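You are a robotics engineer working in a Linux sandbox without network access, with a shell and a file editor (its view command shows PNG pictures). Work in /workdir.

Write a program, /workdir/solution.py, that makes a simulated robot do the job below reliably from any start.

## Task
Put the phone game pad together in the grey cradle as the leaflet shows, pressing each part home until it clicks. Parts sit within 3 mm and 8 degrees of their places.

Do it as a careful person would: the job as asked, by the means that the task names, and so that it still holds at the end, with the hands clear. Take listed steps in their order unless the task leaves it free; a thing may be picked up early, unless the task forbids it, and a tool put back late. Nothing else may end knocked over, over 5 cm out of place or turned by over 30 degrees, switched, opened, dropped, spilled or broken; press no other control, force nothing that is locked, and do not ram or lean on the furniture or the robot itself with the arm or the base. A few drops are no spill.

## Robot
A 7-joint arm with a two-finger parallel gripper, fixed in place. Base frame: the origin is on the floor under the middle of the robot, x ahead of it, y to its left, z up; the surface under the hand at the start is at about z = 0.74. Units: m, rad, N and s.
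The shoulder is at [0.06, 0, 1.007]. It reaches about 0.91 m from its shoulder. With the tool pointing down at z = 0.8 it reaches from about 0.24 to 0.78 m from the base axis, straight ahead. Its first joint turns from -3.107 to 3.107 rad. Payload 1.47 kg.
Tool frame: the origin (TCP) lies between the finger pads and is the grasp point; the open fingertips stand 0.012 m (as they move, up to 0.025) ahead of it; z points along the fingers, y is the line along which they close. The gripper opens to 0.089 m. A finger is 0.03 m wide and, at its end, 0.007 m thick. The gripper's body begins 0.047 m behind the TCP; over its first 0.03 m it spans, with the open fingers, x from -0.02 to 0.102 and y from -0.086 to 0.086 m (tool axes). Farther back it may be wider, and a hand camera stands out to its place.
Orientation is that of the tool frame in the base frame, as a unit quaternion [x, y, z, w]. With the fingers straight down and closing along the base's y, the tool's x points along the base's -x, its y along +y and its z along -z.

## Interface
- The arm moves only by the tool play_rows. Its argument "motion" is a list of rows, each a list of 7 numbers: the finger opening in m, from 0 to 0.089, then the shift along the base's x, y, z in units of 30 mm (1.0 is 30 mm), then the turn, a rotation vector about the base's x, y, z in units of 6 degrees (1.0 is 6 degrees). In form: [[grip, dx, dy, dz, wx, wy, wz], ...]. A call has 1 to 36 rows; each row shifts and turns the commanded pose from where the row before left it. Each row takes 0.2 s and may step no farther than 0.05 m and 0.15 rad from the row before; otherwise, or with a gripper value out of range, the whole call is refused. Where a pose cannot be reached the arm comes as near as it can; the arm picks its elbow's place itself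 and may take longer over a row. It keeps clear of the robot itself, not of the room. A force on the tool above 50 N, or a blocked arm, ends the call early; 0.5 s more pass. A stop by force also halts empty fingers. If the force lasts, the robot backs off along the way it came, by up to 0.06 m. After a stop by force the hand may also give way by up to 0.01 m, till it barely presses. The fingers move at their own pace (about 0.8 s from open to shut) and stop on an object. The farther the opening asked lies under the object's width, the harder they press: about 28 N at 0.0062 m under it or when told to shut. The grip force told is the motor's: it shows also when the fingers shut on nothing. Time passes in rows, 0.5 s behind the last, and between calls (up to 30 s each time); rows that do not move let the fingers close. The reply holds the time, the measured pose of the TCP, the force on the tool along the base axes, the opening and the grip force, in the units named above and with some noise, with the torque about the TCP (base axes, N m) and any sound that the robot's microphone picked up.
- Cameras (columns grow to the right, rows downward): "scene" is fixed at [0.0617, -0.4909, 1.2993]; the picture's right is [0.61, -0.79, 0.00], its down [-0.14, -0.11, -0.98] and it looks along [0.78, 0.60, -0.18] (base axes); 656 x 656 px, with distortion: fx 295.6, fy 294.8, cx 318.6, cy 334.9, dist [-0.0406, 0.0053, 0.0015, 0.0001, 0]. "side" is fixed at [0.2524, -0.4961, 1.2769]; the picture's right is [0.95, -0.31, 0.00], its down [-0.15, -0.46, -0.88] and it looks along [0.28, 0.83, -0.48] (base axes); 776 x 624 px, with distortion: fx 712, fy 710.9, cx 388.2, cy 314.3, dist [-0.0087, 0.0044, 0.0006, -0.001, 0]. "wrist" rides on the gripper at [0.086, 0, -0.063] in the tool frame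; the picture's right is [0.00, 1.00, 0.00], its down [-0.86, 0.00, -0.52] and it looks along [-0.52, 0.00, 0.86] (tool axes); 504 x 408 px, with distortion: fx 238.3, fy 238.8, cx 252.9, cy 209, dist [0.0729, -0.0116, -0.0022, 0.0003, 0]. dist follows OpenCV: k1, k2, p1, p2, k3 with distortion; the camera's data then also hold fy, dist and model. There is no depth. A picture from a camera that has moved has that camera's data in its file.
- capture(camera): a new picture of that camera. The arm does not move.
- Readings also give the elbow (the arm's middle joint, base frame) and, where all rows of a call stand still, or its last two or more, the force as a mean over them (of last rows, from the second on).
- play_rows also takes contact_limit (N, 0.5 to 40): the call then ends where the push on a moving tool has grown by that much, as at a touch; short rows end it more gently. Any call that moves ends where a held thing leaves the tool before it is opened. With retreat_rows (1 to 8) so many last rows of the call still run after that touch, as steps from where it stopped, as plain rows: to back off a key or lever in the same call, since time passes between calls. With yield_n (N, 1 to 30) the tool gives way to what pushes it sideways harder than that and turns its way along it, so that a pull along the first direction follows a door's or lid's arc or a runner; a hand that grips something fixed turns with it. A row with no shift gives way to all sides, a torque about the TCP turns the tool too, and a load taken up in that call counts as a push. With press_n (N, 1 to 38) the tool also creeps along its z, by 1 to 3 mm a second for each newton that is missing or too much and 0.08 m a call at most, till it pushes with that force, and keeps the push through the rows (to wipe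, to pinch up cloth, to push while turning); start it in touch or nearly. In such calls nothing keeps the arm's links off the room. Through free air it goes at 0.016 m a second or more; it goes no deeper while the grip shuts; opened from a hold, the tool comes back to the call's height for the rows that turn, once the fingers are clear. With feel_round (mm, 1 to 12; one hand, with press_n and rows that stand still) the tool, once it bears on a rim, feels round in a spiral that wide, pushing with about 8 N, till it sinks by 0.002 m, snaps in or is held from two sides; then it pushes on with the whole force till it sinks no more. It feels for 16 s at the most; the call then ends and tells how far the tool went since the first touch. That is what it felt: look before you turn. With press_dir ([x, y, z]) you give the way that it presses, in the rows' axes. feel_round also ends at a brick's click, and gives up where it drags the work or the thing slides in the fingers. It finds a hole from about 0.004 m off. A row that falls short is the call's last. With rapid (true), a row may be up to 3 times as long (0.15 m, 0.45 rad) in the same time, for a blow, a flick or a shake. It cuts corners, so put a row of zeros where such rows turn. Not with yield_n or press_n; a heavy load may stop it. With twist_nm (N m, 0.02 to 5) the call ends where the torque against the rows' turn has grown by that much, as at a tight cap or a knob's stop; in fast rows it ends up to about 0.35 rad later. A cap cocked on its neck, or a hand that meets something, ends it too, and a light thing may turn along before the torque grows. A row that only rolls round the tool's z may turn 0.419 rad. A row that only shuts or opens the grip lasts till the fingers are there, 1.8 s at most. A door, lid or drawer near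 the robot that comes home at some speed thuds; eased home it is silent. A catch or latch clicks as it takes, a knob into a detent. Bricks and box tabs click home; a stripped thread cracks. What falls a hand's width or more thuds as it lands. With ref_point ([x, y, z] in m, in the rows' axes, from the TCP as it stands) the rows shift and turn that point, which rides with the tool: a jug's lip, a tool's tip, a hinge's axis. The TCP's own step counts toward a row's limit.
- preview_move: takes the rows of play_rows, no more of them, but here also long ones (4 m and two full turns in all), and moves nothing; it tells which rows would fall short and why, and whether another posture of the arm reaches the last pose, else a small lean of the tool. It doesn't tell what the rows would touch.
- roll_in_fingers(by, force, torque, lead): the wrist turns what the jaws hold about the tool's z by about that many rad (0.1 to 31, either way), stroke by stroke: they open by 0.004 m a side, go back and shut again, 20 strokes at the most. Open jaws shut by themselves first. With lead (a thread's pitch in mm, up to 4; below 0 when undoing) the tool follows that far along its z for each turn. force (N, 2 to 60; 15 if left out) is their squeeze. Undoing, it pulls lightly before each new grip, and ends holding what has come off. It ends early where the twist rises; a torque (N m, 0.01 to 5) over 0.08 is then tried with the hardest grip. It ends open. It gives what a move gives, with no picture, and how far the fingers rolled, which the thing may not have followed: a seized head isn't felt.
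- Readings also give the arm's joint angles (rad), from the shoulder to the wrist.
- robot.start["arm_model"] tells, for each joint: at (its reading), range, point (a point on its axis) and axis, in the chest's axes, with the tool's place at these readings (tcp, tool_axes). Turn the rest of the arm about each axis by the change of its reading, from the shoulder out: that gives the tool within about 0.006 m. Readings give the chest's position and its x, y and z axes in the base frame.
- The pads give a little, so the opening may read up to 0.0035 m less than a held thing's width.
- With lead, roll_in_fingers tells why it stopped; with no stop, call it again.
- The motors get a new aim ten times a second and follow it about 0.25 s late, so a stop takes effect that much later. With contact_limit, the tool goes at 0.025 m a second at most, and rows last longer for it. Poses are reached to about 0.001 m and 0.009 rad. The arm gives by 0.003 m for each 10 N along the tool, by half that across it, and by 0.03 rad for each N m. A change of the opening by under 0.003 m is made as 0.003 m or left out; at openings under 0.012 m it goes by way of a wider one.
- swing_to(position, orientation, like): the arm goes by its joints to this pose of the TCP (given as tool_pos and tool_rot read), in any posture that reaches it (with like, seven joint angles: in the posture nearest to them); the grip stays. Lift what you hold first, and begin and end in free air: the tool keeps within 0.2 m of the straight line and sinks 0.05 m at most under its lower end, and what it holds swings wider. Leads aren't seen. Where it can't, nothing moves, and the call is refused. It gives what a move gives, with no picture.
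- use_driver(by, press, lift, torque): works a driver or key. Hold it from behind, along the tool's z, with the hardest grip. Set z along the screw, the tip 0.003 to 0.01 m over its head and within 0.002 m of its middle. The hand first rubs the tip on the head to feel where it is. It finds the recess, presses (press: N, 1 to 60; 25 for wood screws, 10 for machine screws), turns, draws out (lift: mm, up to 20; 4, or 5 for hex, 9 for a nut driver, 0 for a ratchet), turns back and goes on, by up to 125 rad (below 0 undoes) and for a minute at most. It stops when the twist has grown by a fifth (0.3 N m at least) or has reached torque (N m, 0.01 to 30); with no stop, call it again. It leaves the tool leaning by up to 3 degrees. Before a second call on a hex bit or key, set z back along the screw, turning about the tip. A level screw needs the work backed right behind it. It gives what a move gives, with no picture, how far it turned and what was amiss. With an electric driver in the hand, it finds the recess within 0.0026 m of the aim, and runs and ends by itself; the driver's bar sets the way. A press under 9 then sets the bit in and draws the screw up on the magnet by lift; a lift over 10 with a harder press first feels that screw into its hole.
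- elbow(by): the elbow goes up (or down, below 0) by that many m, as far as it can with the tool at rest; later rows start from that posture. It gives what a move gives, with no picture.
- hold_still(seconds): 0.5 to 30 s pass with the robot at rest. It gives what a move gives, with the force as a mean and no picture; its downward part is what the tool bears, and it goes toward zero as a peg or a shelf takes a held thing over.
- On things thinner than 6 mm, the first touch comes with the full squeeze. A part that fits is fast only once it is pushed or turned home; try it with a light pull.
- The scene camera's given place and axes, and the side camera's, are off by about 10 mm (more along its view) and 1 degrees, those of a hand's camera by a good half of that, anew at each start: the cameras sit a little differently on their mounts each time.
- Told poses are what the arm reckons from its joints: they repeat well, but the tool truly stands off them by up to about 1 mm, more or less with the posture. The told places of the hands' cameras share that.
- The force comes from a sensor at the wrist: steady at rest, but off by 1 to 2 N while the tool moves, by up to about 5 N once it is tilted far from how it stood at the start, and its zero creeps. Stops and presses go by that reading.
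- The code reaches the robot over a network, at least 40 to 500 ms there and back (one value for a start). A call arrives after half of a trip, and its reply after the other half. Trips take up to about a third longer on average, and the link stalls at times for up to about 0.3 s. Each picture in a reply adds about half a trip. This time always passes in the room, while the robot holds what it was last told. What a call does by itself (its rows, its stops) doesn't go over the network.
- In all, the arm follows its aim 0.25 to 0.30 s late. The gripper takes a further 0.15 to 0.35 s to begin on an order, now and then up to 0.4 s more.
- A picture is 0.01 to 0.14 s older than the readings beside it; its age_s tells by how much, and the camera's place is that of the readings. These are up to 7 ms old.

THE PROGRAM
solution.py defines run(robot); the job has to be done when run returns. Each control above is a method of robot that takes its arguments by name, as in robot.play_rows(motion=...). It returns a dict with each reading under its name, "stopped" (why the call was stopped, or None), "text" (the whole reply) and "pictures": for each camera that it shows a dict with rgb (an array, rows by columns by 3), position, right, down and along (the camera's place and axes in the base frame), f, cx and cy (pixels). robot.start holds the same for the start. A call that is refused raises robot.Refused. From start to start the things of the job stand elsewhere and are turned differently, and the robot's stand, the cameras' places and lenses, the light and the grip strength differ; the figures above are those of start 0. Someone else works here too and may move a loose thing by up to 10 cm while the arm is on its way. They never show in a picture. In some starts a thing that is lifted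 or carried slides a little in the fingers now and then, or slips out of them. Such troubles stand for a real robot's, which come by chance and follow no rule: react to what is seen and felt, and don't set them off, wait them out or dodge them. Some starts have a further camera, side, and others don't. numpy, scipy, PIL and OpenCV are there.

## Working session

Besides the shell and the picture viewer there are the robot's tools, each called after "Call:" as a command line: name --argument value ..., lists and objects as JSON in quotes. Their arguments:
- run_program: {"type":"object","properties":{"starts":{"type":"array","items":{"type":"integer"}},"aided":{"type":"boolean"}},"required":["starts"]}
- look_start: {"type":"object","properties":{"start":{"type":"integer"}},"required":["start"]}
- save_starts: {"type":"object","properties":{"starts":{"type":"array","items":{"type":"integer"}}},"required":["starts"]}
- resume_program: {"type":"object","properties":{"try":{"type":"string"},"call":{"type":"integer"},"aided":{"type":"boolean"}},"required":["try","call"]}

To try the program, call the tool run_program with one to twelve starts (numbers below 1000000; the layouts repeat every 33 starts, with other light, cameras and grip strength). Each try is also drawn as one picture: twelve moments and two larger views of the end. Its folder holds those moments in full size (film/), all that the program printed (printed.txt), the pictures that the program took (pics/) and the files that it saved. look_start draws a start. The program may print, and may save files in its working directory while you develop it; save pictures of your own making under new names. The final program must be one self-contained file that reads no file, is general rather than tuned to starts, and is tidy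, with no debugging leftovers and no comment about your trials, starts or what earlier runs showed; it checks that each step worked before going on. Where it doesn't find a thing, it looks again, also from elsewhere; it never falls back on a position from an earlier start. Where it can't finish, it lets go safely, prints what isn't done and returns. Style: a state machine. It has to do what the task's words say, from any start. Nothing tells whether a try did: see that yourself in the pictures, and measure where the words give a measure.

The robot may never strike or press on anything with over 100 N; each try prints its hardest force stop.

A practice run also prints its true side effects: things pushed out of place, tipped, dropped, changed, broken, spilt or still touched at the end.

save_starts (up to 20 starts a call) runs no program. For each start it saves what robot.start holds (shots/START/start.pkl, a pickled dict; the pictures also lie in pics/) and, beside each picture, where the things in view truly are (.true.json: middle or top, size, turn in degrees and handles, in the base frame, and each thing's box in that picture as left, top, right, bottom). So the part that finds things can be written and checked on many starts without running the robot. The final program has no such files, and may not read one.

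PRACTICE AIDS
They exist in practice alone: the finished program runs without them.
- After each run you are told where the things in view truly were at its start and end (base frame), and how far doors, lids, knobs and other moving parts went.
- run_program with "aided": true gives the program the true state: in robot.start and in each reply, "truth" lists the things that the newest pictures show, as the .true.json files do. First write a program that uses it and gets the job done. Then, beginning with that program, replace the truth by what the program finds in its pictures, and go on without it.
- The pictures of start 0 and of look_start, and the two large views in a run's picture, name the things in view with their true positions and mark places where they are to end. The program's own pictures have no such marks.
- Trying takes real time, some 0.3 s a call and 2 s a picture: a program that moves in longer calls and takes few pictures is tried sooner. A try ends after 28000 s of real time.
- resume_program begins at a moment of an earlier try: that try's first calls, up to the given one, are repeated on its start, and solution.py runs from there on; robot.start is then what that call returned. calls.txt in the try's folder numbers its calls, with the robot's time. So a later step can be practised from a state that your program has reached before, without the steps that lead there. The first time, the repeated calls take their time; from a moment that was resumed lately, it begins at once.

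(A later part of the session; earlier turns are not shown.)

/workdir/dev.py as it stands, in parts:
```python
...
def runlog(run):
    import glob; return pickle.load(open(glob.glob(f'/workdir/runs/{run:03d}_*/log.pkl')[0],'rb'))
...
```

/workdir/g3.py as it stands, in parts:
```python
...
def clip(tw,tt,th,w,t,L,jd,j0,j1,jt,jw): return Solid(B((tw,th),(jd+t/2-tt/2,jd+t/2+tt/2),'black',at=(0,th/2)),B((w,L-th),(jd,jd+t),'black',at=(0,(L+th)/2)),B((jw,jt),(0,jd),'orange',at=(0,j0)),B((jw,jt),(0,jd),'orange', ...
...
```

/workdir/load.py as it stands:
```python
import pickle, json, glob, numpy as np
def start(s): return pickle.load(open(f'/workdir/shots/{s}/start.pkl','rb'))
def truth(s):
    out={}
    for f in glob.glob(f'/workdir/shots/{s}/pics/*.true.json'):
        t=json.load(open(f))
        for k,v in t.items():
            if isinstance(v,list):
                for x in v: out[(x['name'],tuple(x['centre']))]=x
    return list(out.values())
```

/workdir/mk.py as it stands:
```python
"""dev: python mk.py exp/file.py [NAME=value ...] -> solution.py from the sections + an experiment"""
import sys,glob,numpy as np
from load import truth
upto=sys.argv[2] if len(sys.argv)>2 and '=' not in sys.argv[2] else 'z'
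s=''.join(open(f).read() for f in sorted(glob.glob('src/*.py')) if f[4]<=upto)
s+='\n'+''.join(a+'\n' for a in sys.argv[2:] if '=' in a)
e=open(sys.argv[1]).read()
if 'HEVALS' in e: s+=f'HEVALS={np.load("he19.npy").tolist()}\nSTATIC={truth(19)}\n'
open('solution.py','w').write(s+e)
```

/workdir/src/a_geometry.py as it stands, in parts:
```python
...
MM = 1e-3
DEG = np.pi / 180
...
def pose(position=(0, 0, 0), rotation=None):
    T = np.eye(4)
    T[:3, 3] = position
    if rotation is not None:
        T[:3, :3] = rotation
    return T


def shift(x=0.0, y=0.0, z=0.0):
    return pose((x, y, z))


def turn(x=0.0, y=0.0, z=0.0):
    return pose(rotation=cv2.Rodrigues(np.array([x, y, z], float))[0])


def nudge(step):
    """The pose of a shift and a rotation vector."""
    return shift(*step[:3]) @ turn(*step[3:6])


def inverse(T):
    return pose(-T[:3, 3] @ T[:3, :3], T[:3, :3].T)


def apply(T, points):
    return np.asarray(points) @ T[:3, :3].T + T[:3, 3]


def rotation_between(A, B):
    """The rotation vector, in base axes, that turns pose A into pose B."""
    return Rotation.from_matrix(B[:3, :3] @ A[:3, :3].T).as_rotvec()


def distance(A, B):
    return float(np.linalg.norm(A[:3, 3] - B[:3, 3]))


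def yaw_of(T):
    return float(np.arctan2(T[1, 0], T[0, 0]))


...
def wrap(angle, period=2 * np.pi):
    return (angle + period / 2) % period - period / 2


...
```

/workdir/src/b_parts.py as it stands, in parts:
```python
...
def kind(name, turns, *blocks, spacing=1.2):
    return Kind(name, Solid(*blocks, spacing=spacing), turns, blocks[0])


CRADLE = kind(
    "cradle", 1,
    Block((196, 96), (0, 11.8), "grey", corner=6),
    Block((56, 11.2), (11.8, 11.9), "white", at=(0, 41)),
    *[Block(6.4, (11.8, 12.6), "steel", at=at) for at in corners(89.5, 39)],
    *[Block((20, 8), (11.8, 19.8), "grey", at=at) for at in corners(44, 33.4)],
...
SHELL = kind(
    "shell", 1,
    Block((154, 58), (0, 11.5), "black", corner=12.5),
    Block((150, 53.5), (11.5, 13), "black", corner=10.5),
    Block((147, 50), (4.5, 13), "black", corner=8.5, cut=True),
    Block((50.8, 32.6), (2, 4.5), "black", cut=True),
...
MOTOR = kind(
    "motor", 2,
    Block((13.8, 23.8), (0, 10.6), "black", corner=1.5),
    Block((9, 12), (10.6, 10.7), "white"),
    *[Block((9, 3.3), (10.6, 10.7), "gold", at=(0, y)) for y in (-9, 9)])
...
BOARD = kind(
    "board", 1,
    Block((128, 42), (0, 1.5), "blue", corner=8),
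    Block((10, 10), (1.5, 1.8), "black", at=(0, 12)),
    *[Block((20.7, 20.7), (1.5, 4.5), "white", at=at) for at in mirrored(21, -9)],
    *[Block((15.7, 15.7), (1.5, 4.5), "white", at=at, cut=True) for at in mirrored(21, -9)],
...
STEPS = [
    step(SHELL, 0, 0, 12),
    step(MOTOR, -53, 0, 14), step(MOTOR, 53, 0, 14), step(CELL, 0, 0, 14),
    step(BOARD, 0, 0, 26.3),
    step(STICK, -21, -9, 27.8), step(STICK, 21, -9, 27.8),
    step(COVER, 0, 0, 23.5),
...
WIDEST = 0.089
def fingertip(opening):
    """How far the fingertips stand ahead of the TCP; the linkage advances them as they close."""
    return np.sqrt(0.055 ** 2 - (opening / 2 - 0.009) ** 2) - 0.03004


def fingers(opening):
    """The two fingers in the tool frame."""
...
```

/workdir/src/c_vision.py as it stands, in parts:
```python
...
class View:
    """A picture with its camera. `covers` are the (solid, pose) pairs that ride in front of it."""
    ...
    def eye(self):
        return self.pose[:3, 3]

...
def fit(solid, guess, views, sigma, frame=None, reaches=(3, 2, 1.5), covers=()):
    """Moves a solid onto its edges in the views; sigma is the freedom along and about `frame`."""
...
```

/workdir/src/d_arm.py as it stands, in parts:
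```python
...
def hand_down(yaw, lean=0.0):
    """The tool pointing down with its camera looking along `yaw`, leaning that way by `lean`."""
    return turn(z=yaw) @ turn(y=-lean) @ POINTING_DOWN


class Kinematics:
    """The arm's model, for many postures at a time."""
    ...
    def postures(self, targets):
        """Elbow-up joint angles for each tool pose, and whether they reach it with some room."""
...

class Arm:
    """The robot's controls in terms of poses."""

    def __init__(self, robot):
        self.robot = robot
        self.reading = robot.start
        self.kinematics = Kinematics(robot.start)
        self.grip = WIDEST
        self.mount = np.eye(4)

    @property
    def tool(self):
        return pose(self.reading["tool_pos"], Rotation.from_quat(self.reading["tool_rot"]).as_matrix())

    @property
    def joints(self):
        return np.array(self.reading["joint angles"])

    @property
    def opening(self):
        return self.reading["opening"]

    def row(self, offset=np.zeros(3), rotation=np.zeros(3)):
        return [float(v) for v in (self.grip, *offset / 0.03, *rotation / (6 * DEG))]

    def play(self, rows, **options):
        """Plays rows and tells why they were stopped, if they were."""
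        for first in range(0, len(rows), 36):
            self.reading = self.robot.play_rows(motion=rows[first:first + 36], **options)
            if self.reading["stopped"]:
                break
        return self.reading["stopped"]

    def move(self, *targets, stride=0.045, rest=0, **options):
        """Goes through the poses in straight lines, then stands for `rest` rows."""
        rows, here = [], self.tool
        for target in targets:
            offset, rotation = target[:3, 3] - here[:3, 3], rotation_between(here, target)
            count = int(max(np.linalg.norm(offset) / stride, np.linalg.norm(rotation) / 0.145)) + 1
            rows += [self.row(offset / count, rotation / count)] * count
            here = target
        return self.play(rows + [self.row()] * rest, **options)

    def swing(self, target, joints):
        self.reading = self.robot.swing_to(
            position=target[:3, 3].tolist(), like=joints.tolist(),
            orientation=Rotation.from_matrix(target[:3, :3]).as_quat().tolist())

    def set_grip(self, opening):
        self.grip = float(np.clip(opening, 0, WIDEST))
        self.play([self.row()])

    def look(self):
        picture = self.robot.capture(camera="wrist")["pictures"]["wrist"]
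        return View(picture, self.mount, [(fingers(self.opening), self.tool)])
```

```bash
cd /workdir && python - <<'E'
exec(open('/workdir/dev.py').read())
L=runlog(8)
for t,r in L[:80]:
    R=Rotation.from_quat(r['tool_rot']).as_matrix()
    print(t,(np.array(r['tool_pos'])*1000).round(1),(np.array(r['joint angles'])*1000).round(0),(rotation_between(hand_down(np.pi/2),pose(rotation=R))*1000).round(0))
E
```

```text
start [549.4 -79.4 829.9] [-115.  272.  -47. 2122.   19.  745. 1398.] [-0. -3.  0.]
z [549.4 -79.4 829.9] [-115.  272.  -47. 2122.   19.  745. 1398.] [-0. -3.  0.]
z [549.4 -79.4 829.9] [-115.  272.  -47. 2122.   19.  745. 1398.] [-0. -3.  0.]
z [549.5 -79.4 828.8] [-115.  276.  -47. 2122.   19.  742. 1396.] [-0. -3.  0.]
z [549.6 -79.4 829. ] [-115.  274.  -47. 2122.   19.  742. 1396.] [-0. -3.  0.]
z [549.6 -79.5 828.9] [-115.  274.  -47. 2122.   19.  742. 1396.] [-0. -3.  0.]
z [549.1 -79.4 827.8] [-115.  278.  -47. 2122.   19.  740. 1396.] [-0. -3.  0.]
z [549.2 -79.4 827.9] [-115.  278.  -47. 2122.   19.  740. 1396.] [-0. -3.  0.]
z [549.2 -79.3 827.9] [-115.  278.  -47. 2122.   19.  740. 1396.] [-0. -3.  0.]
z [549.2 -79.4 827.9] [-115.  278.  -47. 2122.   19.  740. 1396.] [-0. -3.  0.]
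z [549.3 -79.3 826.7] [-115.  279.  -47. 2124.   19.  737. 1396.] [-0. -3.  0.]
z [549.4 -79.3 826.9] [-115.  279.  -47. 2124.   19.  737. 1396.] [-0. -3.  0.]
z [549.4 -79.3 826.9] [-115.  279.  -47. 2124.   19.  737. 1396.] [-0. -3.  0.]
z [549.3 -79.2 825.6] [-115.  281.  -47. 2124.   19.  735. 1396.] [-0. -3.  0.]
z [549.4 -79.2 825.8] [-115.  281.  -47. 2124.   19.  735. 1396.] [-0. -3.  0.]
z [549.4 -79.3 825.8] [-115.  281.  -47. 2124.   19.  735. 1396.] [-0. -3.  0.]
z [549.3 -79.3 824.7] [-115.  283.  -47. 2126.   19.  731. 1396.] [-0. -3.  0.]
z [549.3 -79.2 824.9] [-115.  283.  -47. 2126.   19.  731. 1396.] [-0. -3.  0.]
z [549.3 -79.2 824.8] [-115.  283.  -47. 2126.   19.  731. 1396.] [-0. -3.  0.]
z [549.3 -79.3 824.8] [-115.  283.  -47. 2126.   19.  731. 1396.] [-0. -3.  0.]
z [549.5 -79.2 823.7] [-115.  284.  -47. 2126.   19.  730. 1396.] [-0. -3.  0.]
z [549.5 -79.2 823.8] [-115.  284.  -47. 2126.   19.  730. 1396.] [-0. -3.  0.]
z [549.5 -79.2 823.8] [-115.  284.  -47. 2126.   19.  730. 1396.] [-0. -3.  0.]
z [549.4 -79.4 822.8] [-115.  286.  -47. 2126.   19.  726. 1396.] [-0. -3.  0.]
z [549.3 -79.4 822.8] [-115.  286.  -47. 2126.   19.  726. 1396.] [-0. -3.  0.]
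z [549.3 -79.4 822.8] [-115.  286.  -47. 2126.   19.  726. 1396.] [-0. -3.  0.]
x [549.3 -79.4 822.8] [-115.  286.  -47. 2126.   19.  726. 1396.] [-0. -3.  0.]
x [549.3 -79.4 822.8] [-115.  286.  -47. 2126.   19.  726. 1396.] [-0. -3.  0.]
x [550.1 -78.5 823.1] [-115.  288.  -45. 2124.   19.  728. 1398.] [-0. -3.  0.]
x [550.1 -78.6 823. ] [-115.  288.  -45. 2124.   19.  726. 1398.] [-0. -3.  0.]
x [550.1 -78.5 823. ] [-115.  288.  -45. 2124.   19.  726. 1398.] [-0. -3.  0.]
x [550.1 -78.5 823. ] [-115.  288.  -45. 2124.   19.  728. 1398.] [-0. -3.  0.]
x [550.8 -79.3 822.9] [-115.  290.  -47. 2121.   21.  728. 1396.] [-0. -3.  0.]
x [550.8 -79.3 822.8] [-115.  290.  -47. 2121.   21.  728. 1396.] [-0. -3.  0.]
x [550.8 -79.3 822.8] [-115.  290.  -47. 2121.   21.  728. 1396.] [-0. -3.  0.]
x [551.4 -78.7 823. ] [-113.  291.  -45. 2119.   19.  730. 1398.] [-0. -3.  0.]
x [551.3 -78.8 822.9] [-113.  291.  -45. 2119.   21.  728. 1398.] [-0. -3.  0.]
x [551.3 -78.8 822.9] [-113.  291.  -45. 2119.   21.  728. 1398.] [-0. -3.  0.]
x [551.3 -78.8 822.9] [-113.  291.  -45. 2119.   19.  728. 1398.] [-0. -3.  0.]
x [552.2 -79.5 822.8] [-115.  295.  -47. 2115.   21.  730. 1396.] [-0. -3.  0.]
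x [552.1 -79.4 822.7] [-115.  295.  -47. 2115.   21.  730. 1396.] [-0. -3.  0.]
x [552.1 -79.4 822.7] [-115.  295.  -47. 2115.   21.  730. 1396.] [-0. -3.  0.]
x [552.8 -78.7 822.8] [-113.  295.  -45. 2112.   21.  731. 1398.] [-0. -3.  0.]
x [552.7 -78.8 822.7] [-113.  297.  -45. 2114.   21.  731. 1398.] [-0. -3.  0.]
x [552.7 -78.8 822.7] [-113.  295.  -45. 2114.   21.  731. 1398.] [-0. -3.  0.]
x [552.7 -78.8 822.7] [-113.  297.  -45. 2114.   21.  731. 1398.] [-0. -3.  0.]
x [553.4 -79.6 823. ] [-115.  298.  -47. 2110.   21.  731. 1396.] [-0. -3.  0.]
x [553.3 -79.5 822.9] [-115.  298.  -45. 2110.   21.  731. 1396.] [-0. -3.  0.]
x [553.3 -79.5 822.9] [-115.  298.  -47. 2110.   21.  731. 1396.] [-0. -3.  0.]
x [554.2 -78.6 822.9] [-113.  300.  -45. 2107.   21.  733. 1398.] [-0. -3.  0.]
x [554.1 -78.7 822.9] [-113.  300.  -45. 2107.   21.  733. 1398.] [-0. -3.  0.]
-x [554.2 -78.7 822.9] [-113.  300.  -45. 2107.   21.  733. 1398.] [-0. -3.  0.]
-x [554.2 -78.7 822.9] [-113.  300.  -45. 2107.   21.  733. 1398.] [-0. -3.  0.]
-x [554.2 -78.7 822.9] [-113.  300.  -45. 2107.   21.  733. 1398.] [-0. -3.  0.]
-x [553.4 -79.4 823. ] [-115.  298.  -47. 2110.   21.  731. 1396.] [-0. -3.  0.]
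-x [553.4 -79.3 822.9] [-115.  298.  -47. 2110.   21.  731. 1396.] [-0. -3.  0.]
-x [553.4 -79.3 822.9] [-115.  298.  -47. 2110.   21.  731. 1396.] [-0. -3.  0.]
-x [552.7 -78.6 822.9] [-113.  295.  -45. 2114.   21.  731. 1398.] [-0. -3.  0.]
-x [552.8 -78.7 823. ] [-113.  295.  -45. 2112.   21.  731. 1398.] [-0. -3.  0.]
-x [552.8 -78.7 823. ] [-113.  295.  -45. 2112.   21.  731. 1398.] [-0. -3.  0.]
-x [551.9 -79.2 822.7] [-115.  295.  -47. 2115.   21.  730. 1396.] [-0. -3.  0.]
up [552.2 -78.6 832.2] [-112.  276.  -47. 2110.   19.  752. 1400.] [-0. -3.  0.]
dn [551.9 -79.2 822.1] [-113.  295.  -47. 2115.   21.  730. 1396.] [-0. -3.  0.]
up [551.9 -79.4 832.9] [-112.  274.  -49. 2110.   19.  754. 1398.] [-0. -3.  0.]
dn [552.6 -79.3 822.4] [-112.  297.  -49. 2114.   21.  730. 1396.] [-0. -3.  0.]
up [552.  -78.7 832.7] [-110.  274.  -51. 2110.   19.  754. 1398.] [-0. -3.  0.]
dn [552.1 -78.8 822.8] [-110.  295.  -51. 2115.   23.  730. 1396.] [-0. -3.  0.]
up [552.2 -78.6 832.8] [-108.  274.  -52. 2110.   21.  754. 1398.] [-0. -3.  0.]
dn [551.6 -79.  822.5] [-110.  293.  -52. 2117.   23.  728. 1396.] [-0. -3.  0.]
up [552.5 -79.1 832.5] [-108.  276.  -52. 2108.   21.  754. 1396.] [-0. -3.  0.]
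dn [552.3 -79.2 822.9] [-108.  293.  -52. 2115.   23.  731. 1395.] [-0. -3.  0.]
up [551.8 -79.1 832.7] [-106.  274.  -54. 2112.   21.  754. 1396.] [-0. -3.  0.]
dn [552.3 -79.2 822.4] [-106.  295.  -54. 2115.   24.  730. 1395.] [-0. -3.  0.]
updn [552.  -78.7 822. ] [-105.  295.  -56. 2117.   24.  728. 1395.] [-0. -3.  0.]
updn [552.4 -79.3 822.6] [-105.  295.  -58. 2114.   24.  730. 1395.] [-0. -3.  0.]
updn [552.4 -79.4 822.6] [-103.  295.  -58. 2114.   26.  730. 1393.] [-0. -3.  0.]
updn [552.5 -79.5 822.7] [-103.  295.  -59. 2114.   26.  731. 1393.] [-0. -3.  0.]
updn [552.4 -79.3 822.3] [-101.  297.  -59. 2115.   26.  730. 1393.] [-0. -3.  0.]
updn [552.5 -79.3 822.1] [ -99.  297.  -61. 2114.   28.  730. 1393.] [-0. -3.  0.]
touch [549.3 -78.5 775.7] [-147.  389.  -12. 2140.    7.  614. 1407.] [-1.  1.  0.]
```

```bash
cd /workdir
python - <<'E'
s=open('/workdir/src/d_arm.py').read()
old=s[s.index('class Arm:'):]
new='''class Arm:
    """The robot's controls in terms of poses.

    `aim` is the commanded pose, from which rows count; `tool` is the measured one.
    """

    def __init__(self, robot):
        self.robot = robot
        self.reading = robot.start
        self.kinematics = Kinematics(robot.start)
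        self.aim = self.tool
        self.grip = WIDEST
        self.mount = np.eye(4)
        self.sounds = []

    @property
    def tool(self):
        return pose(self.reading["tool_pos"], Rotation.from_quat(self.reading["tool_rot"]).as_matrix())

    @property
    def joints(self):
        return np.array(self.reading["joint angles"])

    @property
    def opening(self):
        return self.reading["opening"]

    def note(self, reading):
        self.reading = reading
        self.sounds += [reading["heard"]] if reading.get("heard") else []
        return reading["stopped"]

    def row(self, offset=np.zeros(3), rotation=np.zeros(3)):
        return [float(v) for v in (self.grip, *offset / 0.03, *rotation / (6 * DEG))]

    def move(self, *targets, stride=0.045, rest=0, **options):
        """Goes through the poses in straight lines and tells why it was stopped, if it was."""
        rows = []
        for target in targets:
            offset, rotation = target[:3, 3] - self.aim[:3, 3], rotation_between(self.aim, target)
            count = int(max(np.linalg.norm(offset) / stride, np.linalg.norm(rotation) / 0.145)) + 1
            rows += [self.row(offset / count, rotation / count)] * count
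            self.aim = target
        rows += [self.row()] * rest
        for first in range(0, len(rows), 36):
            if self.note(self.robot.play_rows(motion=rows[first:first + 36], **options)):
                break
        if self.reading["stopped"] or distance(self.aim, self.tool) > 1.5 * MM:
            self.aim = self.tool
        return self.reading["stopped"]

    def swing(self, target, joints):
        self.note(self.robot.swing_to(
            position=target[:3, 3].tolist(), like=joints.tolist(),
            orientation=Rotation.from_matrix(target[:3, :3]).as_quat().tolist()))
        self.aim = self.tool if self.reading["stopped"] else target

    def press(self, force, rows=5, **options):
        self.note(self.robot.play_rows(motion=[self.row()] * rows, press_n=force,
                                       press_dir=[0, 0, -1], **options))
        self.aim = self.tool

    def set_grip(self, opening):
        self.grip = float(np.clip(opening, 0, WIDEST))
        self.note(self.robot.play_rows(motion=[self.row()]))

    def look(self):
        picture = self.robot.capture(camera="wrist")["pictures"]["wrist"]
        return View(picture, self.mount, [(fingers(self.opening), self.tool)])
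'''
open('/workdir/src/d_arm.py','w').write(s.replace(old,new))
E
cat > exp/e3.py <<'E'

import pickle
HE=nudge(np.array(HEVALS))
NAMES={'shell':'pad shell','motor':'rumble motor','cell':'pouch cell','board':'pad circuit board','cover':'pad cover'}
GR={'shell':(58,3),'motor':(24,4),'cell':(32,2.8),'board':(42,-2.7),'stick module':(15,4),'cover':(58,7),'steering key':(24,6.5),'thumb cap':(19,9)}
def run(robot):
    arm=Arm(robot); arm.mount=HE; K=arm.kinematics; log=[]; TR={}
    PAD=shift(0.5493,-0.0791,0.74)@turn(z=-89.91*DEG)
    def note(r):
        if r.get('truth'):
            for t in r['truth']:
                old=TR.setdefault(t['name'],[])
                if len(old)>=(2 if t['name'] in('rumble motor','stick module','thumb cap') else 1):
                    old.pop(int(np.argmin([np.linalg.norm(np.array(o['centre'])-t['centre']) for o in old])))
                old.append(t)
    def look(tag):
        r=robot.capture(camera='wrist'); note(r); log.append((tag,r['pictures']['wrist'],arm.tool,arm.opening,r.get('truth')))
        return View(r['pictures']['wrist'],HE,[(fingers(arm.opening),arm.tool)])
    def far(T):
        arm.move(pose([*arm.tool[:2,3],max(0.88,arm.tool[2,3])],arm.tool[:3,:3]))
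        U=pose([*T[:2,3],max(0.88,T[2,3])],T[:3,:3]); q,ok=K.postures([U]); arm.swing(U,q[0]); arm.move(T,rest=1)
    def say(tag,T=None):
        r=arm.reading; d=(apply(inverse(PAD),arm.tool[:3,3])-apply(inverse(PAD),T[:3,3]))*1000
        print('  ',tag,d.round(1),'F',(np.array(r['contact_force'])@PAD[:3,:3]).round(1),'w',r['opening'],(r['stopped'] or '')[:60].replace('the force on the tool changed by as much as','lim'),r.get('heard',''))
    for t in STATIC: TR.setdefault(t['name'],[]).append(t)
    note(robot.start)
    try:
      for si in ORDER:
        st=STEPS[si]; k=st.kind; name=NAMES.get(k.name,k.name); w,tz=GR.get(k.name,(10,5.5))
        def cur():
            c=[t for t in TR[name] if np.linalg.norm(np.array(t['centre'][:2])-PAD[:2,3])>0.075 and (t['name'],tuple(t['centre'])) not in used]
            t=min(c,key=lambda t:np.hypot(t['centre'][0]-.06,t['centre'][1]))
            return shift(*t['centre'][:2],t['foot_top_z'][0])@turn(z=t['yaw']*DEG),t
        used=run.__dict__.setdefault('used',set())
        print(si,k.name)
        P,t0=cur(); seat=PAD@st.seat
        best=None
        for lean in ((25,) if k is MOTOR else (0,25,-25)):
         for sym in range(k.turns or 12):
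            S=turn(z=2*np.pi*sym/(k.turns or 12))
            for yaw in (0,np.pi):
                sg=np.sign(st.seat[0,3]) if k is MOTOR else 1
                low=(-5*sg if k is MOTOR else -6*np.sign(lean)) if lean else 0
                G=shift(low*MM,0,(tz-(1 if lean and k is not MOTOR else 0))*MM)@turn(y=-sg*lean*DEG)@shift(15*MM*sg*np.sign(lean),0,fingertip(w*MM))@hand_down(yaw)
                q,ok=K.postures([P@S@G,seat@G,shift(z=0.06)@P@S@G]); c=abs(q[0,6])*0.3+abs(q[0,6]-q[1,6])*0.3+(yaw>0)*0.1+abs(lean)+2*(G[2,0]<-0.1)
                if ok.all() and (best is None or c<best[0]): best=(c,S,G)
         if best: break
        if best is None:
            print('  too far'); continue
        _,S,G=best
        arm.grip=min(WIDEST,w*MM+0.03)
        far(shift(z=0.06)@P@S@G); v=look(f'{si} pre')
        if distance(cur()[0],P)>0.004: print('moved'); P,t0=cur(); far(shift(z=0.06)@P@S@G); v=look(f'{si} pre')
        used.add((t0['name'],tuple(t0['centre'])))
        f=fit(k.solid,P@S,[v],[2e-3,2e-3,1e-5,1e-5,1e-5,0.05 if k.turns else 1e-5])
        P=f.pose; arm.grip=min(WIDEST,w*MM+0.008); arm.move(shift(z=0.015)@P@G); arm.move(P@G,contact_limit=6)
        arm.set_grip(0); say('shut',P@G)
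        G=inverse(P)@arm.tool
        arm.move(shift(z=0.06)@arm.aim)
        A=shift(z=0.022)@seat@G; far(A); v=look(f'{si} above')
        held=arm.tool@inverse(G)
        f=fit(k.solid,held,[v],[1e-3,1e-3,1e-5,1e-5,1e-5,0.02 if k.turns else 1e-5]); print('   held',(((f.pose[:3,3]-held[:3,3])@arm.tool[:3,:3])*1000).round(2),'y',(apply(inverse(arm.tool),f.pose[:3,3])[1]*1000).round(2),round(wrap(yaw_of(f.pose)-yaw_of(held))/DEG,2),round(f.support,2))
        G=inverse(f.pose)@arm.tool
        c=fit(CRADLE.solid,PAD,[v],[1e-3,1e-3,1e-5,1e-5,1e-5,0.005],covers=[(k.solid,f.pose)]+[(s.kind.solid,PAD@s.seat) for s in STEPS[:si]]); print('   cradle',((c.pose[:3,3]-PAD[:3,3])@PAD[:3,:3]*1000).round(2),round(wrap(yaw_of(c.pose)-yaw_of(PAD))/DEG,2),round(c.support,2))
        goal=c.pose@st.seat@G; arm.sounds=[]
        for off in OFFS:
            O=shift(*(PAD[:3,1]*off*MM)); arm.move(shift(z=0.012)@O@goal)
            arm.move(shift(z=-0.006)@O@goal,stride=0.002,contact_limit=2); say(f'off {off}',goal)
        if FEEL: arm.press(10,feel_round=2); say('feel',goal)
        for F in (5,10,16,24,32):
            if arm.sounds or (k in(SHELL,BOARD) and F>10): break
            arm.press(F,yield_n=1.5); say(f'press {F}',goal)
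        arm.set_grip(w*MM+0.003); say('open',goal)
        arm.move(shift(z=0.035)@arm.aim)
        if not arm.sounds and k is not SHELL:
            arm.set_grip(0.07); look(f'{si} mid'); arm.set_grip(0)
            top=c.pose@st.seat@shift(0,-0.009 if k is BOARD else 0,k.solid.high[2]+fingertip(0))@hand_down(0)
            if k is MOTOR: top=top@turn(z=np.pi/2)
            if abs(wrap(yaw_of(top)-yaw_of(arm.tool)))>2: top=top@turn(z=np.pi)
            arm.move(shift(z=0.015)@top); arm.move(shift(z=-0.006)@top,stride=0.002,contact_limit=2); say('tips',top)
            for F in (10,16,24,32):
                if arm.sounds: break
                arm.press(F,yield_n=1.5); say(f'press {F}',top)
            arm.move(shift(z=0.045)@arm.aim)
        arm.set_grip(0.07); look(f'{si} after')
        for t in log[-1][4]:
            if t['name']==name and np.linalg.norm(np.array(t['centre'][:2])-seat[:2,3])<0.015: print('   truth',(apply(inverse(PAD),t['centre'])*1000).round(1),t['yaw'],t['tilt'],t['foot_top_z'])
    finally:
        pickle.dump(log,open('log.pkl','wb'))
E
python mk.py exp/e3.py "ORDER=range(8)" "OFFS=(1.8,0)" FEEL=0 && python -c "import solution"
```

```text
(no output)
```

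Call:
run_program --starts '[19]' --aided true

```text
start 19: the program ran to its end; ended at 269 s after 194 calls; force stops 0; side effects: none; picture: runs/009_start19/film.png
truly, at the start (base frame, m): pad shell middle [0.7, -0.07, 0.754], turned -92.0 degrees; pouch cell middle [0.578, -0.367, 0.756], turned -87.0 degrees; rumble motor middle [0.539, -0.249, 0.749], turned -165.0 degrees; rumble motor middle [0.588, -0.453, 0.745], turned -125.0 degrees; pad circuit board middle [0.7, 0.105, 0.754], turned -87.0 degrees; stick module middle [0.779, -0.378, 0.748], turned -45.0 degrees; stick module middle [0.39, -0.363, 0.748], turned 165.0 degrees; pad cover middle [0.7, -0.258, 0.753], turned -88.0 degrees; steering key middle [0.616, 0.155, 0.75], turned 60.0 degrees; red button middle [0.496, 0.001, 0.745], turned -169.0 degrees; orange button middle [0.408, -0.056, 0.746], turned -34.0 degrees; teal button middle [0.424, 0.144, 0.746], turned -46.0 degrees; purple button middle [0.538, -0.193, 0.746], turned -25.0 degrees; white button middle [0.488, -0.158, 0.746], turned -78.0 degrees; thumb cap middle [0.437, -0.189, 0.749], turned -27.0 degrees; thumb cap middle [0.703, 0.276, 0.749], turned 58.0 degrees
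truly, at the end (base frame, m): pad shell middle [0.55, -0.08, 0.762], turned -90.0 degrees; pouch cell middle [0.55, -0.08, 0.759], turned -90.0 degrees; rumble motor middle [0.55, -0.027, 0.76], turned -90.0 degrees; rumble motor middle [0.55, -0.133, 0.76], turned -90.0 degrees; pad circuit board middle [0.55, -0.08, 0.769], turned -90.0 degrees; stick module middle [0.541, -0.101, 0.777], turned -90.0 degrees; stick module middle [0.541, -0.059, 0.777], turned -90.0 degrees; pad cover middle [0.55, -0.08, 0.773], turned -90.0 degrees; steering key middle [0.616, 0.155, 0.75], turned 60.0 degrees; red button middle [0.496, 0.001, 0.745], turned -169.0 degrees; orange button middle [0.408, -0.056, 0.746], turned -34.0 degrees; teal button middle [0.424, 0.144, 0.746], turned -46.0 degrees; purple button middle [0.538, -0.193, 0.746], turned -25.0 degrees; white button middle [0.488, -0.158, 0.746], turned -78.0 degrees; thumb cap middle [0.437, -0.189, 0.749], turned -27.0 degrees; thumb cap middle [0.703, 0.276, 0.749], turned 58.0 degrees
 press 10 [0.6 0.9 1.2] F [-0.7 -2.6  9.9] w 0.042  
   open [0.5 0.6 2.2] F [ 0.1 -0.1  0. ] w 0.0448  
   tips [0.1 0.3 1.5] F [-0.  -0.1  0.5] w 0.0 stopped in row 9: the force on the tool changed by as much a 
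   press 10 [0.1 0.3 1.1] F [ 0.3 -0.8  8.6] w 0.0  
   press 16 [ 0.2 -0.2 -0.2] F [-0.1 -1.7 15.1] w 0.0  snap
   truth [ 0.9  0.7 29. ] -90.0 0 [0.767, 0.772]
5 stick module
   shut [0.1 0.2 0.1] F [0.2 0.1 0.1] w 0.0148  
   held [ 0.26 -0.29  0.  ] y -0.31 0.09 0.7
   cradle [ 0.06 -0.08 -0.  ] -0.05 0.82
   off 1.8 [-0.5  1.1  3. ] F [-0.  -1.9  0.2] w 0.0148 stopped in row 7: the force on the tool changed by as much a 
   off 0 [0.3 1.  1.9] F [ 0.1 -0.3  0.4] w 0.0148 stopped in row 8: the force on the tool changed by as much a 
   press 5 [0.2 0.7 1.8] F [0.  0.3 3. ] w 0.0148  
   press 10 [0.3 0.9 1.6] F [-0.6 -1.8 10.2] w 0.0148  
   press 16 [0.2 0.7 1.5] F [ 0.1 -2.6 16. ] w 0.0148  
   press 24 [ 0.3  0.2 -0.7] F [-0.4 -1.3 21.1] w 0.0148  snap
   open [ 0.2  0.1 -0.5] F [0.  0.  0.1] w 0.0181  
   truth [-20.1  -8.3  37. ] -90.0 0 [0.769, 0.786]
6 stick module
   shut [-0.  -0.   0.1] F [ 0.2 -0.5  0.7] w 0.0148  
   held [0.11 0.36 0.05] y 0.45 -0.32 0.87
   cradle [ 0.52 -0.53 -0.  ] -0.0 0.9
   off 1.8 [-0.3  2.1  4.1] F [ 0.3 -0.5  1. ] w 0.0148 stopped in row 7: the force on the tool changed by as much a 
   off 0 [0.5 0.5 2.5] F [ 0.6 -0.5  1.3] w 0.0148 stopped in row 7: the force on the tool changed by as much a 
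   press 5 [0.4 0.6 2.4] F [ 0.8 -0.1  4.1] w 0.0148  
   press 10 [0.4 0.8 2.2] F [ 0.6 -2.8 10.2] w 0.0148  
   press 16 [0.3 0.6 2. ] F [ 0.2 -2.5 16.4] w 0.0148  
   press 24 [ 0.3 -0.1  0.1] F [ 1.  -4.  23.4] w 0.0148  snap
   open [ 0.7  0.1 -1. ] F [ 0.7 -1.   0.3] w 0.0184  
   truth [21.9 -8.3 37. ] -90.0 0 [0.769, 0.786]
7 cover
   shut [ 0.2  0.1 -0.1] F [0.2 0.2 0.1] w 0.058  
   held [0.35 0.42 0.01] y 0.49 0.08 0.59
   cradle [-0.07 -0.19 -0.  ] -0.06 0.77
   off 1.8 [-0.   2.   3.2] F [0.  0.1 0.5] w 0.058 stopped in row 7: the force on the tool changed by as much a 
   off 0 [0.6 0.6 2. ] F [-0.3  0.1  0.8] w 0.058 stopped in row 7: the force on the tool changed by as much a 
   press 5 [0.4 0.6 1.9] F [ 0.7 -0.   4. ] w 0.058  
   press 10 [0.6 0.8 1.8] F [-0.4 -0.9  8.8] w 0.058  
   press 16 [0.6 0.8 1.6] F [ 0.4 -0.5 14.6] w 0.058  
   press 24 [ 0.3 -0.   0.8] F [-0.  -1.7 21.5] w 0.058  snap
   open [ 0.4 -0.4  0.7] F [0.  0.1 0.1] w 0.0604  
   truth [ 0.9  0.7 33. ] -90.0 0 [0.764, 0.782]
```

```bash
cd /workdir && cat $(ls -d runs/* | tail -1)/printed.txt | cut -c1-170
```

```text
0 shell
   shut [0.1 0.1 0. ] F [0.  0.  0.1] w 0.058  
   held [ 0.13 -0.19  0.02] y -0.31 0.16 0.52
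   cradle [ 0.25 -0.06 -0.01] 0.04 0.87
   off 1.8 [0.  1.2 7. ] F [-0.2 -0.5  0.1] w 0.058 stopped in row 4: the force on the tool changed by as much a 
   off 0 [0.3 0.3 0.5] F [ 0.1 -0.   0. ] w 0.058 stopped in row 8: the force on the tool changed by as much a 
   press 5 [0.2 0.4 0.2] F [ 0.9 -0.8  3.5] w 0.058  
   press 10 [0.2 0.3 0.2] F [-0.2  0.8  7.5] w 0.058  
   open [0.1 0.2 0.2] F [-0.1  0.1  0.1] w 0.0608  
   truth [ 0.9  0.7 22. ] -90.0 0 [0.752, 0.772]
1 motor
   shut [ 0.1 -0.2  0.5] F [-0.6 -0.2 -0.1] w 0.0239  
   held [-0.17 -0.18 -0.08] y -0.28 0.54 0.68
   cradle [-0.06  0.06 -0.  ] -0.1 0.82
   off 1.8 [-0.2  0.9  3.1] F [-0.7 -1.  -1. ] w 0.0239 stopped in row 7: the force on the tool changed by as much a 
   off 0 [0.1 0.7 3.5] F [-0.6  0.4 -1.1] w 0.0239 stopped in row 7: the force on the tool changed by as much a 
   press 5 [0.5 0.1 1.4] F [-0.1 -0.3  3. ] w 0.0239  
   press 10 [0.6 0.2 1.2] F [-0.  -1.   8.9] w 0.0239  
   press 16 [ 0.5  0.  -0.6] F [-1.1 -1.2 15.6] w 0.0239  snap
   open [ 0.5 -0.1 -0.4] F [-0.7  0.3 -0.9] w 0.0268  
   truth [-52.1   0.8  20. ] -90.0 0 [0.754, 0.765]
2 motor
   shut [ 0.3 -0.1  0.2] F [ 0.8 -0.4  0.6] w 0.0239  
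   held [-0.44  0.57 -0.2 ] y 0.73 -0.01 0.79
   cradle [ 0.53 -0.32 -0.  ] -0.18 0.89
   off 1.8 [0.1 1.9 3.6] F [ 0.6 -0.8  1. ] w 0.0239 stopped in row 7: the force on the tool changed by as much a 
   off 0 [-0.2  0.1  1.6] F [ 0.6 -0.5  1. ] w 0.0239 stopped in row 8: the force on the tool changed by as much a 
   press 5 [-0.3  0.9  1.3] F [ 0.3 -2.7  6.8] w 0.0239  
   press 10 [-0.2  0.8  1.2] F [ 0.7 -1.6  9.2] w 0.0239  
   press 16 [ 0.2 -0.1  0.1] F [ 0.3 -2.8 14.7] w 0.0239  snap
   open [ 0.  -0.3  0.3] F [ 0.7 -0.5  0.9] w 0.0268  
   truth [53.9  0.6 20. ] -90.0 0 [0.754, 0.765]
3 cell
   shut [-0.   0.2  0.3] F [ 0.1 -0.2  0.6] w 0.0319  
   held [-0.79  0.48 -0.  ] y 0.57 0.24 0.93
   cradle [-0.23 -0.52 -0.01] 0.03 0.88
   off 1.8 [-0.2  1.2  2.5] F [-0.1 -2.6 -0.3] w 0.0319 stopped in row 7: the force on the tool changed by as much a 
   off 0 [0.1 0.4 1.3] F [ 0.2 -0.1  0.5] w 0.0319 stopped in row 8: the force on the tool changed by as much a 
   press 5 [0.1 0.8 1.2] F [-0.3 -1.9  4.5] w 0.0319  
   press 10 [0.1 0.7 1. ] F [-0.8 -2.4  9.1] w 0.0319  
   press 16 [0.1 0.6 0.9] F [-0.1 -1.8 15.3] w 0.0319  
   press 24 [0.1 0.8 0.7] F [ 0.2 -1.8 23.9] w 0.0319  snap
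   open [0.5 0.4 1.5] F [-0.  -0.3  0.2] w 0.0344  pop
   truth [ 0.9  0.7 19. ] -90.0 0 [0.755, 0.763]
4 board
   shut [-0.1  0.3  0.8] F [ 0.1 -0.   0.2] w 0.042  
   held [-0.88 -0.2  -0.  ] y -0.48 -0.08 0.78
   cradle [ 0.35 -0.15 -0.  ] -0.0 0.87
   off 1.8 [-0.5  2.4  5. ] F [-0.1 -0.2  0.1] w 0.042 stopped in row 6: the force on the tool changed by as much a 
   off 0 [ 0.3 -0.2  2.3] F [-0.  -0.1  0.8] w 0.042 stopped in row 8: the force on the tool changed by as much a 
   press 5 [ 0.5 -0.1  1.9] F [-0.4 -1.   3.9] w 0.042  
   press 10 [0.6 0.9 1.2] F [-0.7 -2.6  9.9] w 0.042  
   open [0.5 0.6 2.2] F [ 0.1 -0.1  0. ] w 0.0448  
   tips [0.1 0.3 1.5] F [-0.  -0.1  0.5] w 0.0 stopped in row 9: the force on the tool changed by as much a 
   press 10 [0.1 0.3 1.1] F [ 0.3 -0.8  8.6] w 0.0  
   press 16 [ 0.2 -0.2 -0.2] F [-0.1 -1.7 15.1] w 0.0  snap
   truth [ 0.9  0.7 29. ] -90.0 0 [0.767, 0.772]
5 stick module
   shut [0.1 0.2 0.1] F [0.2 0.1 0.1] w 0.0148  
   held [ 0.26 -0.29  0.  ] y -0.31 0.09 0.7
   cradle [ 0.06 -0.08 -0.  ] -0.05 0.82
   off 1.8 [-0.5  1.1  3. ] F [-0.  -1.9  0.2] w 0.0148 stopped in row 7: the force on the tool changed by as much a 
   off 0 [0.3 1.  1.9] F [ 0.1 -0.3  0.4] w 0.0148 stopped in row 8: the force on the tool changed by as much a 
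   press 5 [0.2 0.7 1.8] F [0.  0.3 3. ] w 0.0148  
   press 10 [0.3 0.9 1.6] F [-0.6 -1.8 10.2] w 0.0148  
   press 16 [0.2 0.7 1.5] F [ 0.1 -2.6 16. ] w 0.0148  
   press 24 [ 0.3  0.2 -0.7] F [-0.4 -1.3 21.1] w 0.0148  snap
   open [ 0.2  0.1 -0.5] F [0.  0.  0.1] w 0.0181  
   truth [-20.1  -8.3  37. ] -90.0 0 [0.769, 0.786]
6 stick module
   shut [-0.  -0.   0.1] F [ 0.2 -0.5  0.7] w 0.0148  
   held [0.11 0.36 0.05] y 0.45 -0.32 0.87
   cradle [ 0.52 -0.53 -0.  ] -0.0 0.9
   off 1.8 [-0.3  2.1  4.1] F [ 0.3 -0.5  1. ] w 0.0148 stopped in row 7: the force on the tool changed by as much a 
   off 0 [0.5 0.5 2.5] F [ 0.6 -0.5  1.3] w 0.0148 stopped in row 7: the force on the tool changed by as much a 
   press 5 [0.4 0.6 2.4] F [ 0.8 -0.1  4.1] w 0.0148  
   press 10 [0.4 0.8 2.2] F [ 0.6 -2.8 10.2] w 0.0148  
   press 16 [0.3 0.6 2. ] F [ 0.2 -2.5 16.4] w 0.0148  
   press 24 [ 0.3 -0.1  0.1] F [ 1.  -4.  23.4] w 0.0148  snap
   open [ 0.7  0.1 -1. ] F [ 0.7 -1.   0.3] w 0.0184  
   truth [21.9 -8.3 37. ] -90.0 0 [0.769, 0.786]
7 cover
   shut [ 0.2  0.1 -0.1] F [0.2 0.2 0.1] w 0.058  
   held [0.35 0.42 0.01] y 0.49 0.08 0.59
   cradle [-0.07 -0.19 -0.  ] -0.06 0.77
   off 1.8 [-0.   2.   3.2] F [0.  0.1 0.5] w 0.058 stopped in row 7: the force on the tool changed by as much a 
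   off 0 [0.6 0.6 2. ] F [-0.3  0.1  0.8] w 0.058 stopped in row 7: the force on the tool changed by as much a 
   press 5 [0.4 0.6 1.9] F [ 0.7 -0.   4. ] w 0.058  
   press 10 [0.6 0.8 1.8] F [-0.4 -0.9  8.8] w 0.058  
   press 16 [0.6 0.8 1.6] F [ 0.4 -0.5 14.6] w 0.058  
   press 24 [ 0.3 -0.   0.8] F [-0.  -1.7 21.5] w 0.058  snap
   open [ 0.4 -0.4  0.7] F [0.  0.1 0.1] w 0.0604  
   truth [ 0.9  0.7 33. ] -90.0 0 [0.764, 0.782]
```

```bash
cd /workdir
sed -i "s/print('  ',tag,d.round(1),/print('  ',tag,d.round(1),/; s/(r\['stopped'\] or '')\[:60\]/(r['stopped'] or '')[:17]/" exp/e3.py
python mk.py exp/e3.py "ORDER=range(8,16)" "OFFS=(2.5,0)" FEEL=0 && python -c "import solution"
```

```text
(no output)
```

Call:
resume_program --try "009_start19" --call 194 --aided true

```text
start 19: the program ran to its end; ended at 581 s after 220 calls; force stops 0; side effects: none; picture: runs/010_start19/film.png
truly, at the start (base frame, m): pad shell middle [0.7, -0.07, 0.754], turned -92.0 degrees; pouch cell middle [0.578, -0.367, 0.756], turned -87.0 degrees; rumble motor middle [0.539, -0.249, 0.749], turned -165.0 degrees; rumble motor middle [0.588, -0.453, 0.745], turned -125.0 degrees; pad circuit board middle [0.7, 0.105, 0.754], turned -87.0 degrees; stick module middle [0.779, -0.378, 0.748], turned -45.0 degrees; stick module middle [0.39, -0.363, 0.748], turned 165.0 degrees; pad cover middle [0.7, -0.258, 0.753], turned -88.0 degrees; steering key middle [0.616, 0.155, 0.75], turned 60.0 degrees; red button middle [0.496, 0.001, 0.745], turned -169.0 degrees; orange button middle [0.408, -0.056, 0.746], turned -34.0 degrees; teal button middle [0.424, 0.144, 0.746], turned -46.0 degrees; purple button middle [0.538, -0.193, 0.746], turned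 -25.0 degrees; white button middle [0.488, -0.158, 0.746], turned -78.0 degrees; thumb cap middle [0.437, -0.189, 0.749], turned -27.0 degrees; thumb cap middle [0.703, 0.276, 0.749], turned 58.0 degrees
truly, at the end (base frame, m): pad shell middle [0.55, -0.08, 0.762], turned -90.0 degrees; pouch cell middle [0.55, -0.08, 0.759], turned -90.0 degrees; rumble motor middle [0.55, -0.027, 0.76], turned -91.0 degrees; rumble motor middle [0.55, -0.133, 0.76], turned -91.0 degrees; pad circuit board middle [0.55, -0.08, 0.769], turned -90.0 degrees; stick module middle [0.541, -0.101, 0.777], turned -90.0 degrees; stick module middle [0.541, -0.059, 0.777], turned -90.0 degrees; pad cover middle [0.55, -0.08, 0.773], turned -90.0 degrees; steering key middle [0.552, -0.026, 0.784], turned 90.0 degrees; red button middle [0.496, 0.001, 0.745], turned -169.0 degrees; orange button middle [0.564, -0.126, 0.783], turned -90.0 degrees; teal button middle [0.564, -0.146, 0.783], turned -91.0 degrees; purple button middle [0.538, -0.193, 0.746], turned -25.0 degrees; white button middle [0.488, -0.158, 0.746], turned -78.0 degrees; thumb cap middle [0.541, -0.059, 0.788], turned 60.0 degrees; thumb cap middle [0.541, -0.101, 0.788], turned 0.0 degrees
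32 [ 0.1  0.2 -7.1] F [-0.5 -1.  29.8] w 0.0  
   open [ 0.4  1.6 -6.1] F [0.  0.7 3.2] w 0.0127  
   tips [ 0.  -0.2 -5.2] F [ 0.2 -0.2  0.4] w 0.0  
   press 10 [ 0.   0.9 -6. ] F [-0.7  0.4  7.9] w 0.0  
   press 16 [ 0.1  0.9 -6.1] F [ 0.9  0.2 12.6] w 0.0  
   press 24 [ 0.   0.8 -6.2] F [ 0.3  0.3 20.3] w 0.0  
   press 32 [ 0.1  0.9 -6.3] F [-0.1 -1.5 30.3] w 0.0  
13 purple button
   shut [ 0.3 -0.2  6. ] F [ 0.1 -0.1  0.5] w 0.0  
   held [0. 0. 0.] y -0.35 0.0 0.0
   cradle [ 0.38 -0.38 -0.  ] 0.04 0.8
   off 2.5 [ 0.2  2.5 -6. ] F [ 0.1 -0.1  0.3] w 0.0  
   off 0 [-0.1  0.3 -6. ] F [-0.  -0.2  0.6] w 0.0  
   press 5 [ 0.2  0.8 -6.8] F [-0.3 -0.5  5.2] w 0.0  
   press 10 [ 0.3  1.  -6.9] F [ 0.3 -0.9  8. ] w 0.0  
   press 16 [ 0.3  0.9 -6.9] F [ 0.8 -0.7 13.7] w 0.0  
   press 24 [ 0.4  0.8 -7. ] F [-0.2  0.5 20.8] w 0.0  
   press 32 [ 0.4  1.  -7.1] F [-1.3 -1.8 32.7] w 0.0  
   open [ 0.2  1.5 -5.6] F [0.1 0.9 2.3] w 0.0127  
   tips [ 0.1  0.7 -6. ] F [ 0.3 -0.   0.2] w 0.0  
   press 10 [ 0.   1.2 -6.3] F [-0.7  0.4  7.9] w 0.0  
   press 16 [ 0.1  1.2 -6.5] F [ 0.6 -0.9 14.5] w 0.0  
   press 24 [ 0.2  1.2 -6.6] F [-0.1  0.1 20.2] w 0.0  
   press 32 [ 0.2  1.3 -6.6] F [ 0.5  0.1 26.5] w 0.0  
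14 thumb cap
   shut [-0.1  0.4  0. ] F [ 0.2 -0.2  0.3] w 0.0188  
   held [ 0.04 -0.36 -0.  ] y -0.39 0.0 0.57
   cradle [ 0.03 -0.09 -0.  ] -0.02 0.79
   off 2.5 [-0.1  2.9  6.6] F [-0.1 -0.2  0.5] w 0.0188 stopped in row 5: 
   off 0 [-0.2  0.2  0.9] F [ 0.1 -0.1  1. ] w 0.0188 stopped in row 8: 
   press 5 [0.  0.5 0.8] F [-0.3  0.1  3.9] w 0.0188  
   press 10 [0.  0.7 0.6] F [-0.3 -2.9  9.8] w 0.0188  
   press 16 [0.  0.5 0.4] F [ 0.1 -0.8 14.4] w 0.0188  
   press 24 [ 0.4  0.2 -0.7] F [-1.  -1.2 22.2] w 0.0188  snap
   open [ 0.  -0.6 -0.3] F [-0.1 -0.1  0.3] w 0.0224  
   truth [-20.1  -8.3  48. ] 60.0 0 [0.779, 0.798]
15 thumb cap
   shut [0.3 0.  0. ] F [-0.1  0.1  0.5] w 0.0188  
   held [0.38 0.68 0.  ] y 0.43 0.0 0.65
   cradle [ 0.21 -0.34 -0.  ] 0.06 0.84
   off 2.5 [0.3 2.7 6.6] F [ 0.2 -0.2  0.8] w 0.0188 stopped in row 5: 
   off 0 [-0.1  0.1  1.1] F [ 0.1 -0.3  1. ] w 0.0188 stopped in row 9: 
   press 5 [-0.   0.4  1. ] F [ 0.7 -0.3  3.7] w 0.0188  
   press 10 [-0.   0.9  0.6] F [ 0.1 -0.7  8.6] w 0.0188  
   press 16 [0.2 0.9 0.5] F [-0.2 -1.5 14.5] w 0.0188  
   press 24 [ 0.4  0.4 -0.5] F [-0.2 -2.4 22.4] w 0.0188  snap
   open [ 0.4  0.1 -1.3] F [ 0.1 -0.2  0.5] w 0.0224  
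   truth [21.9 -8.3 48. ] 0.0 0 [0.779, 0.798]
```

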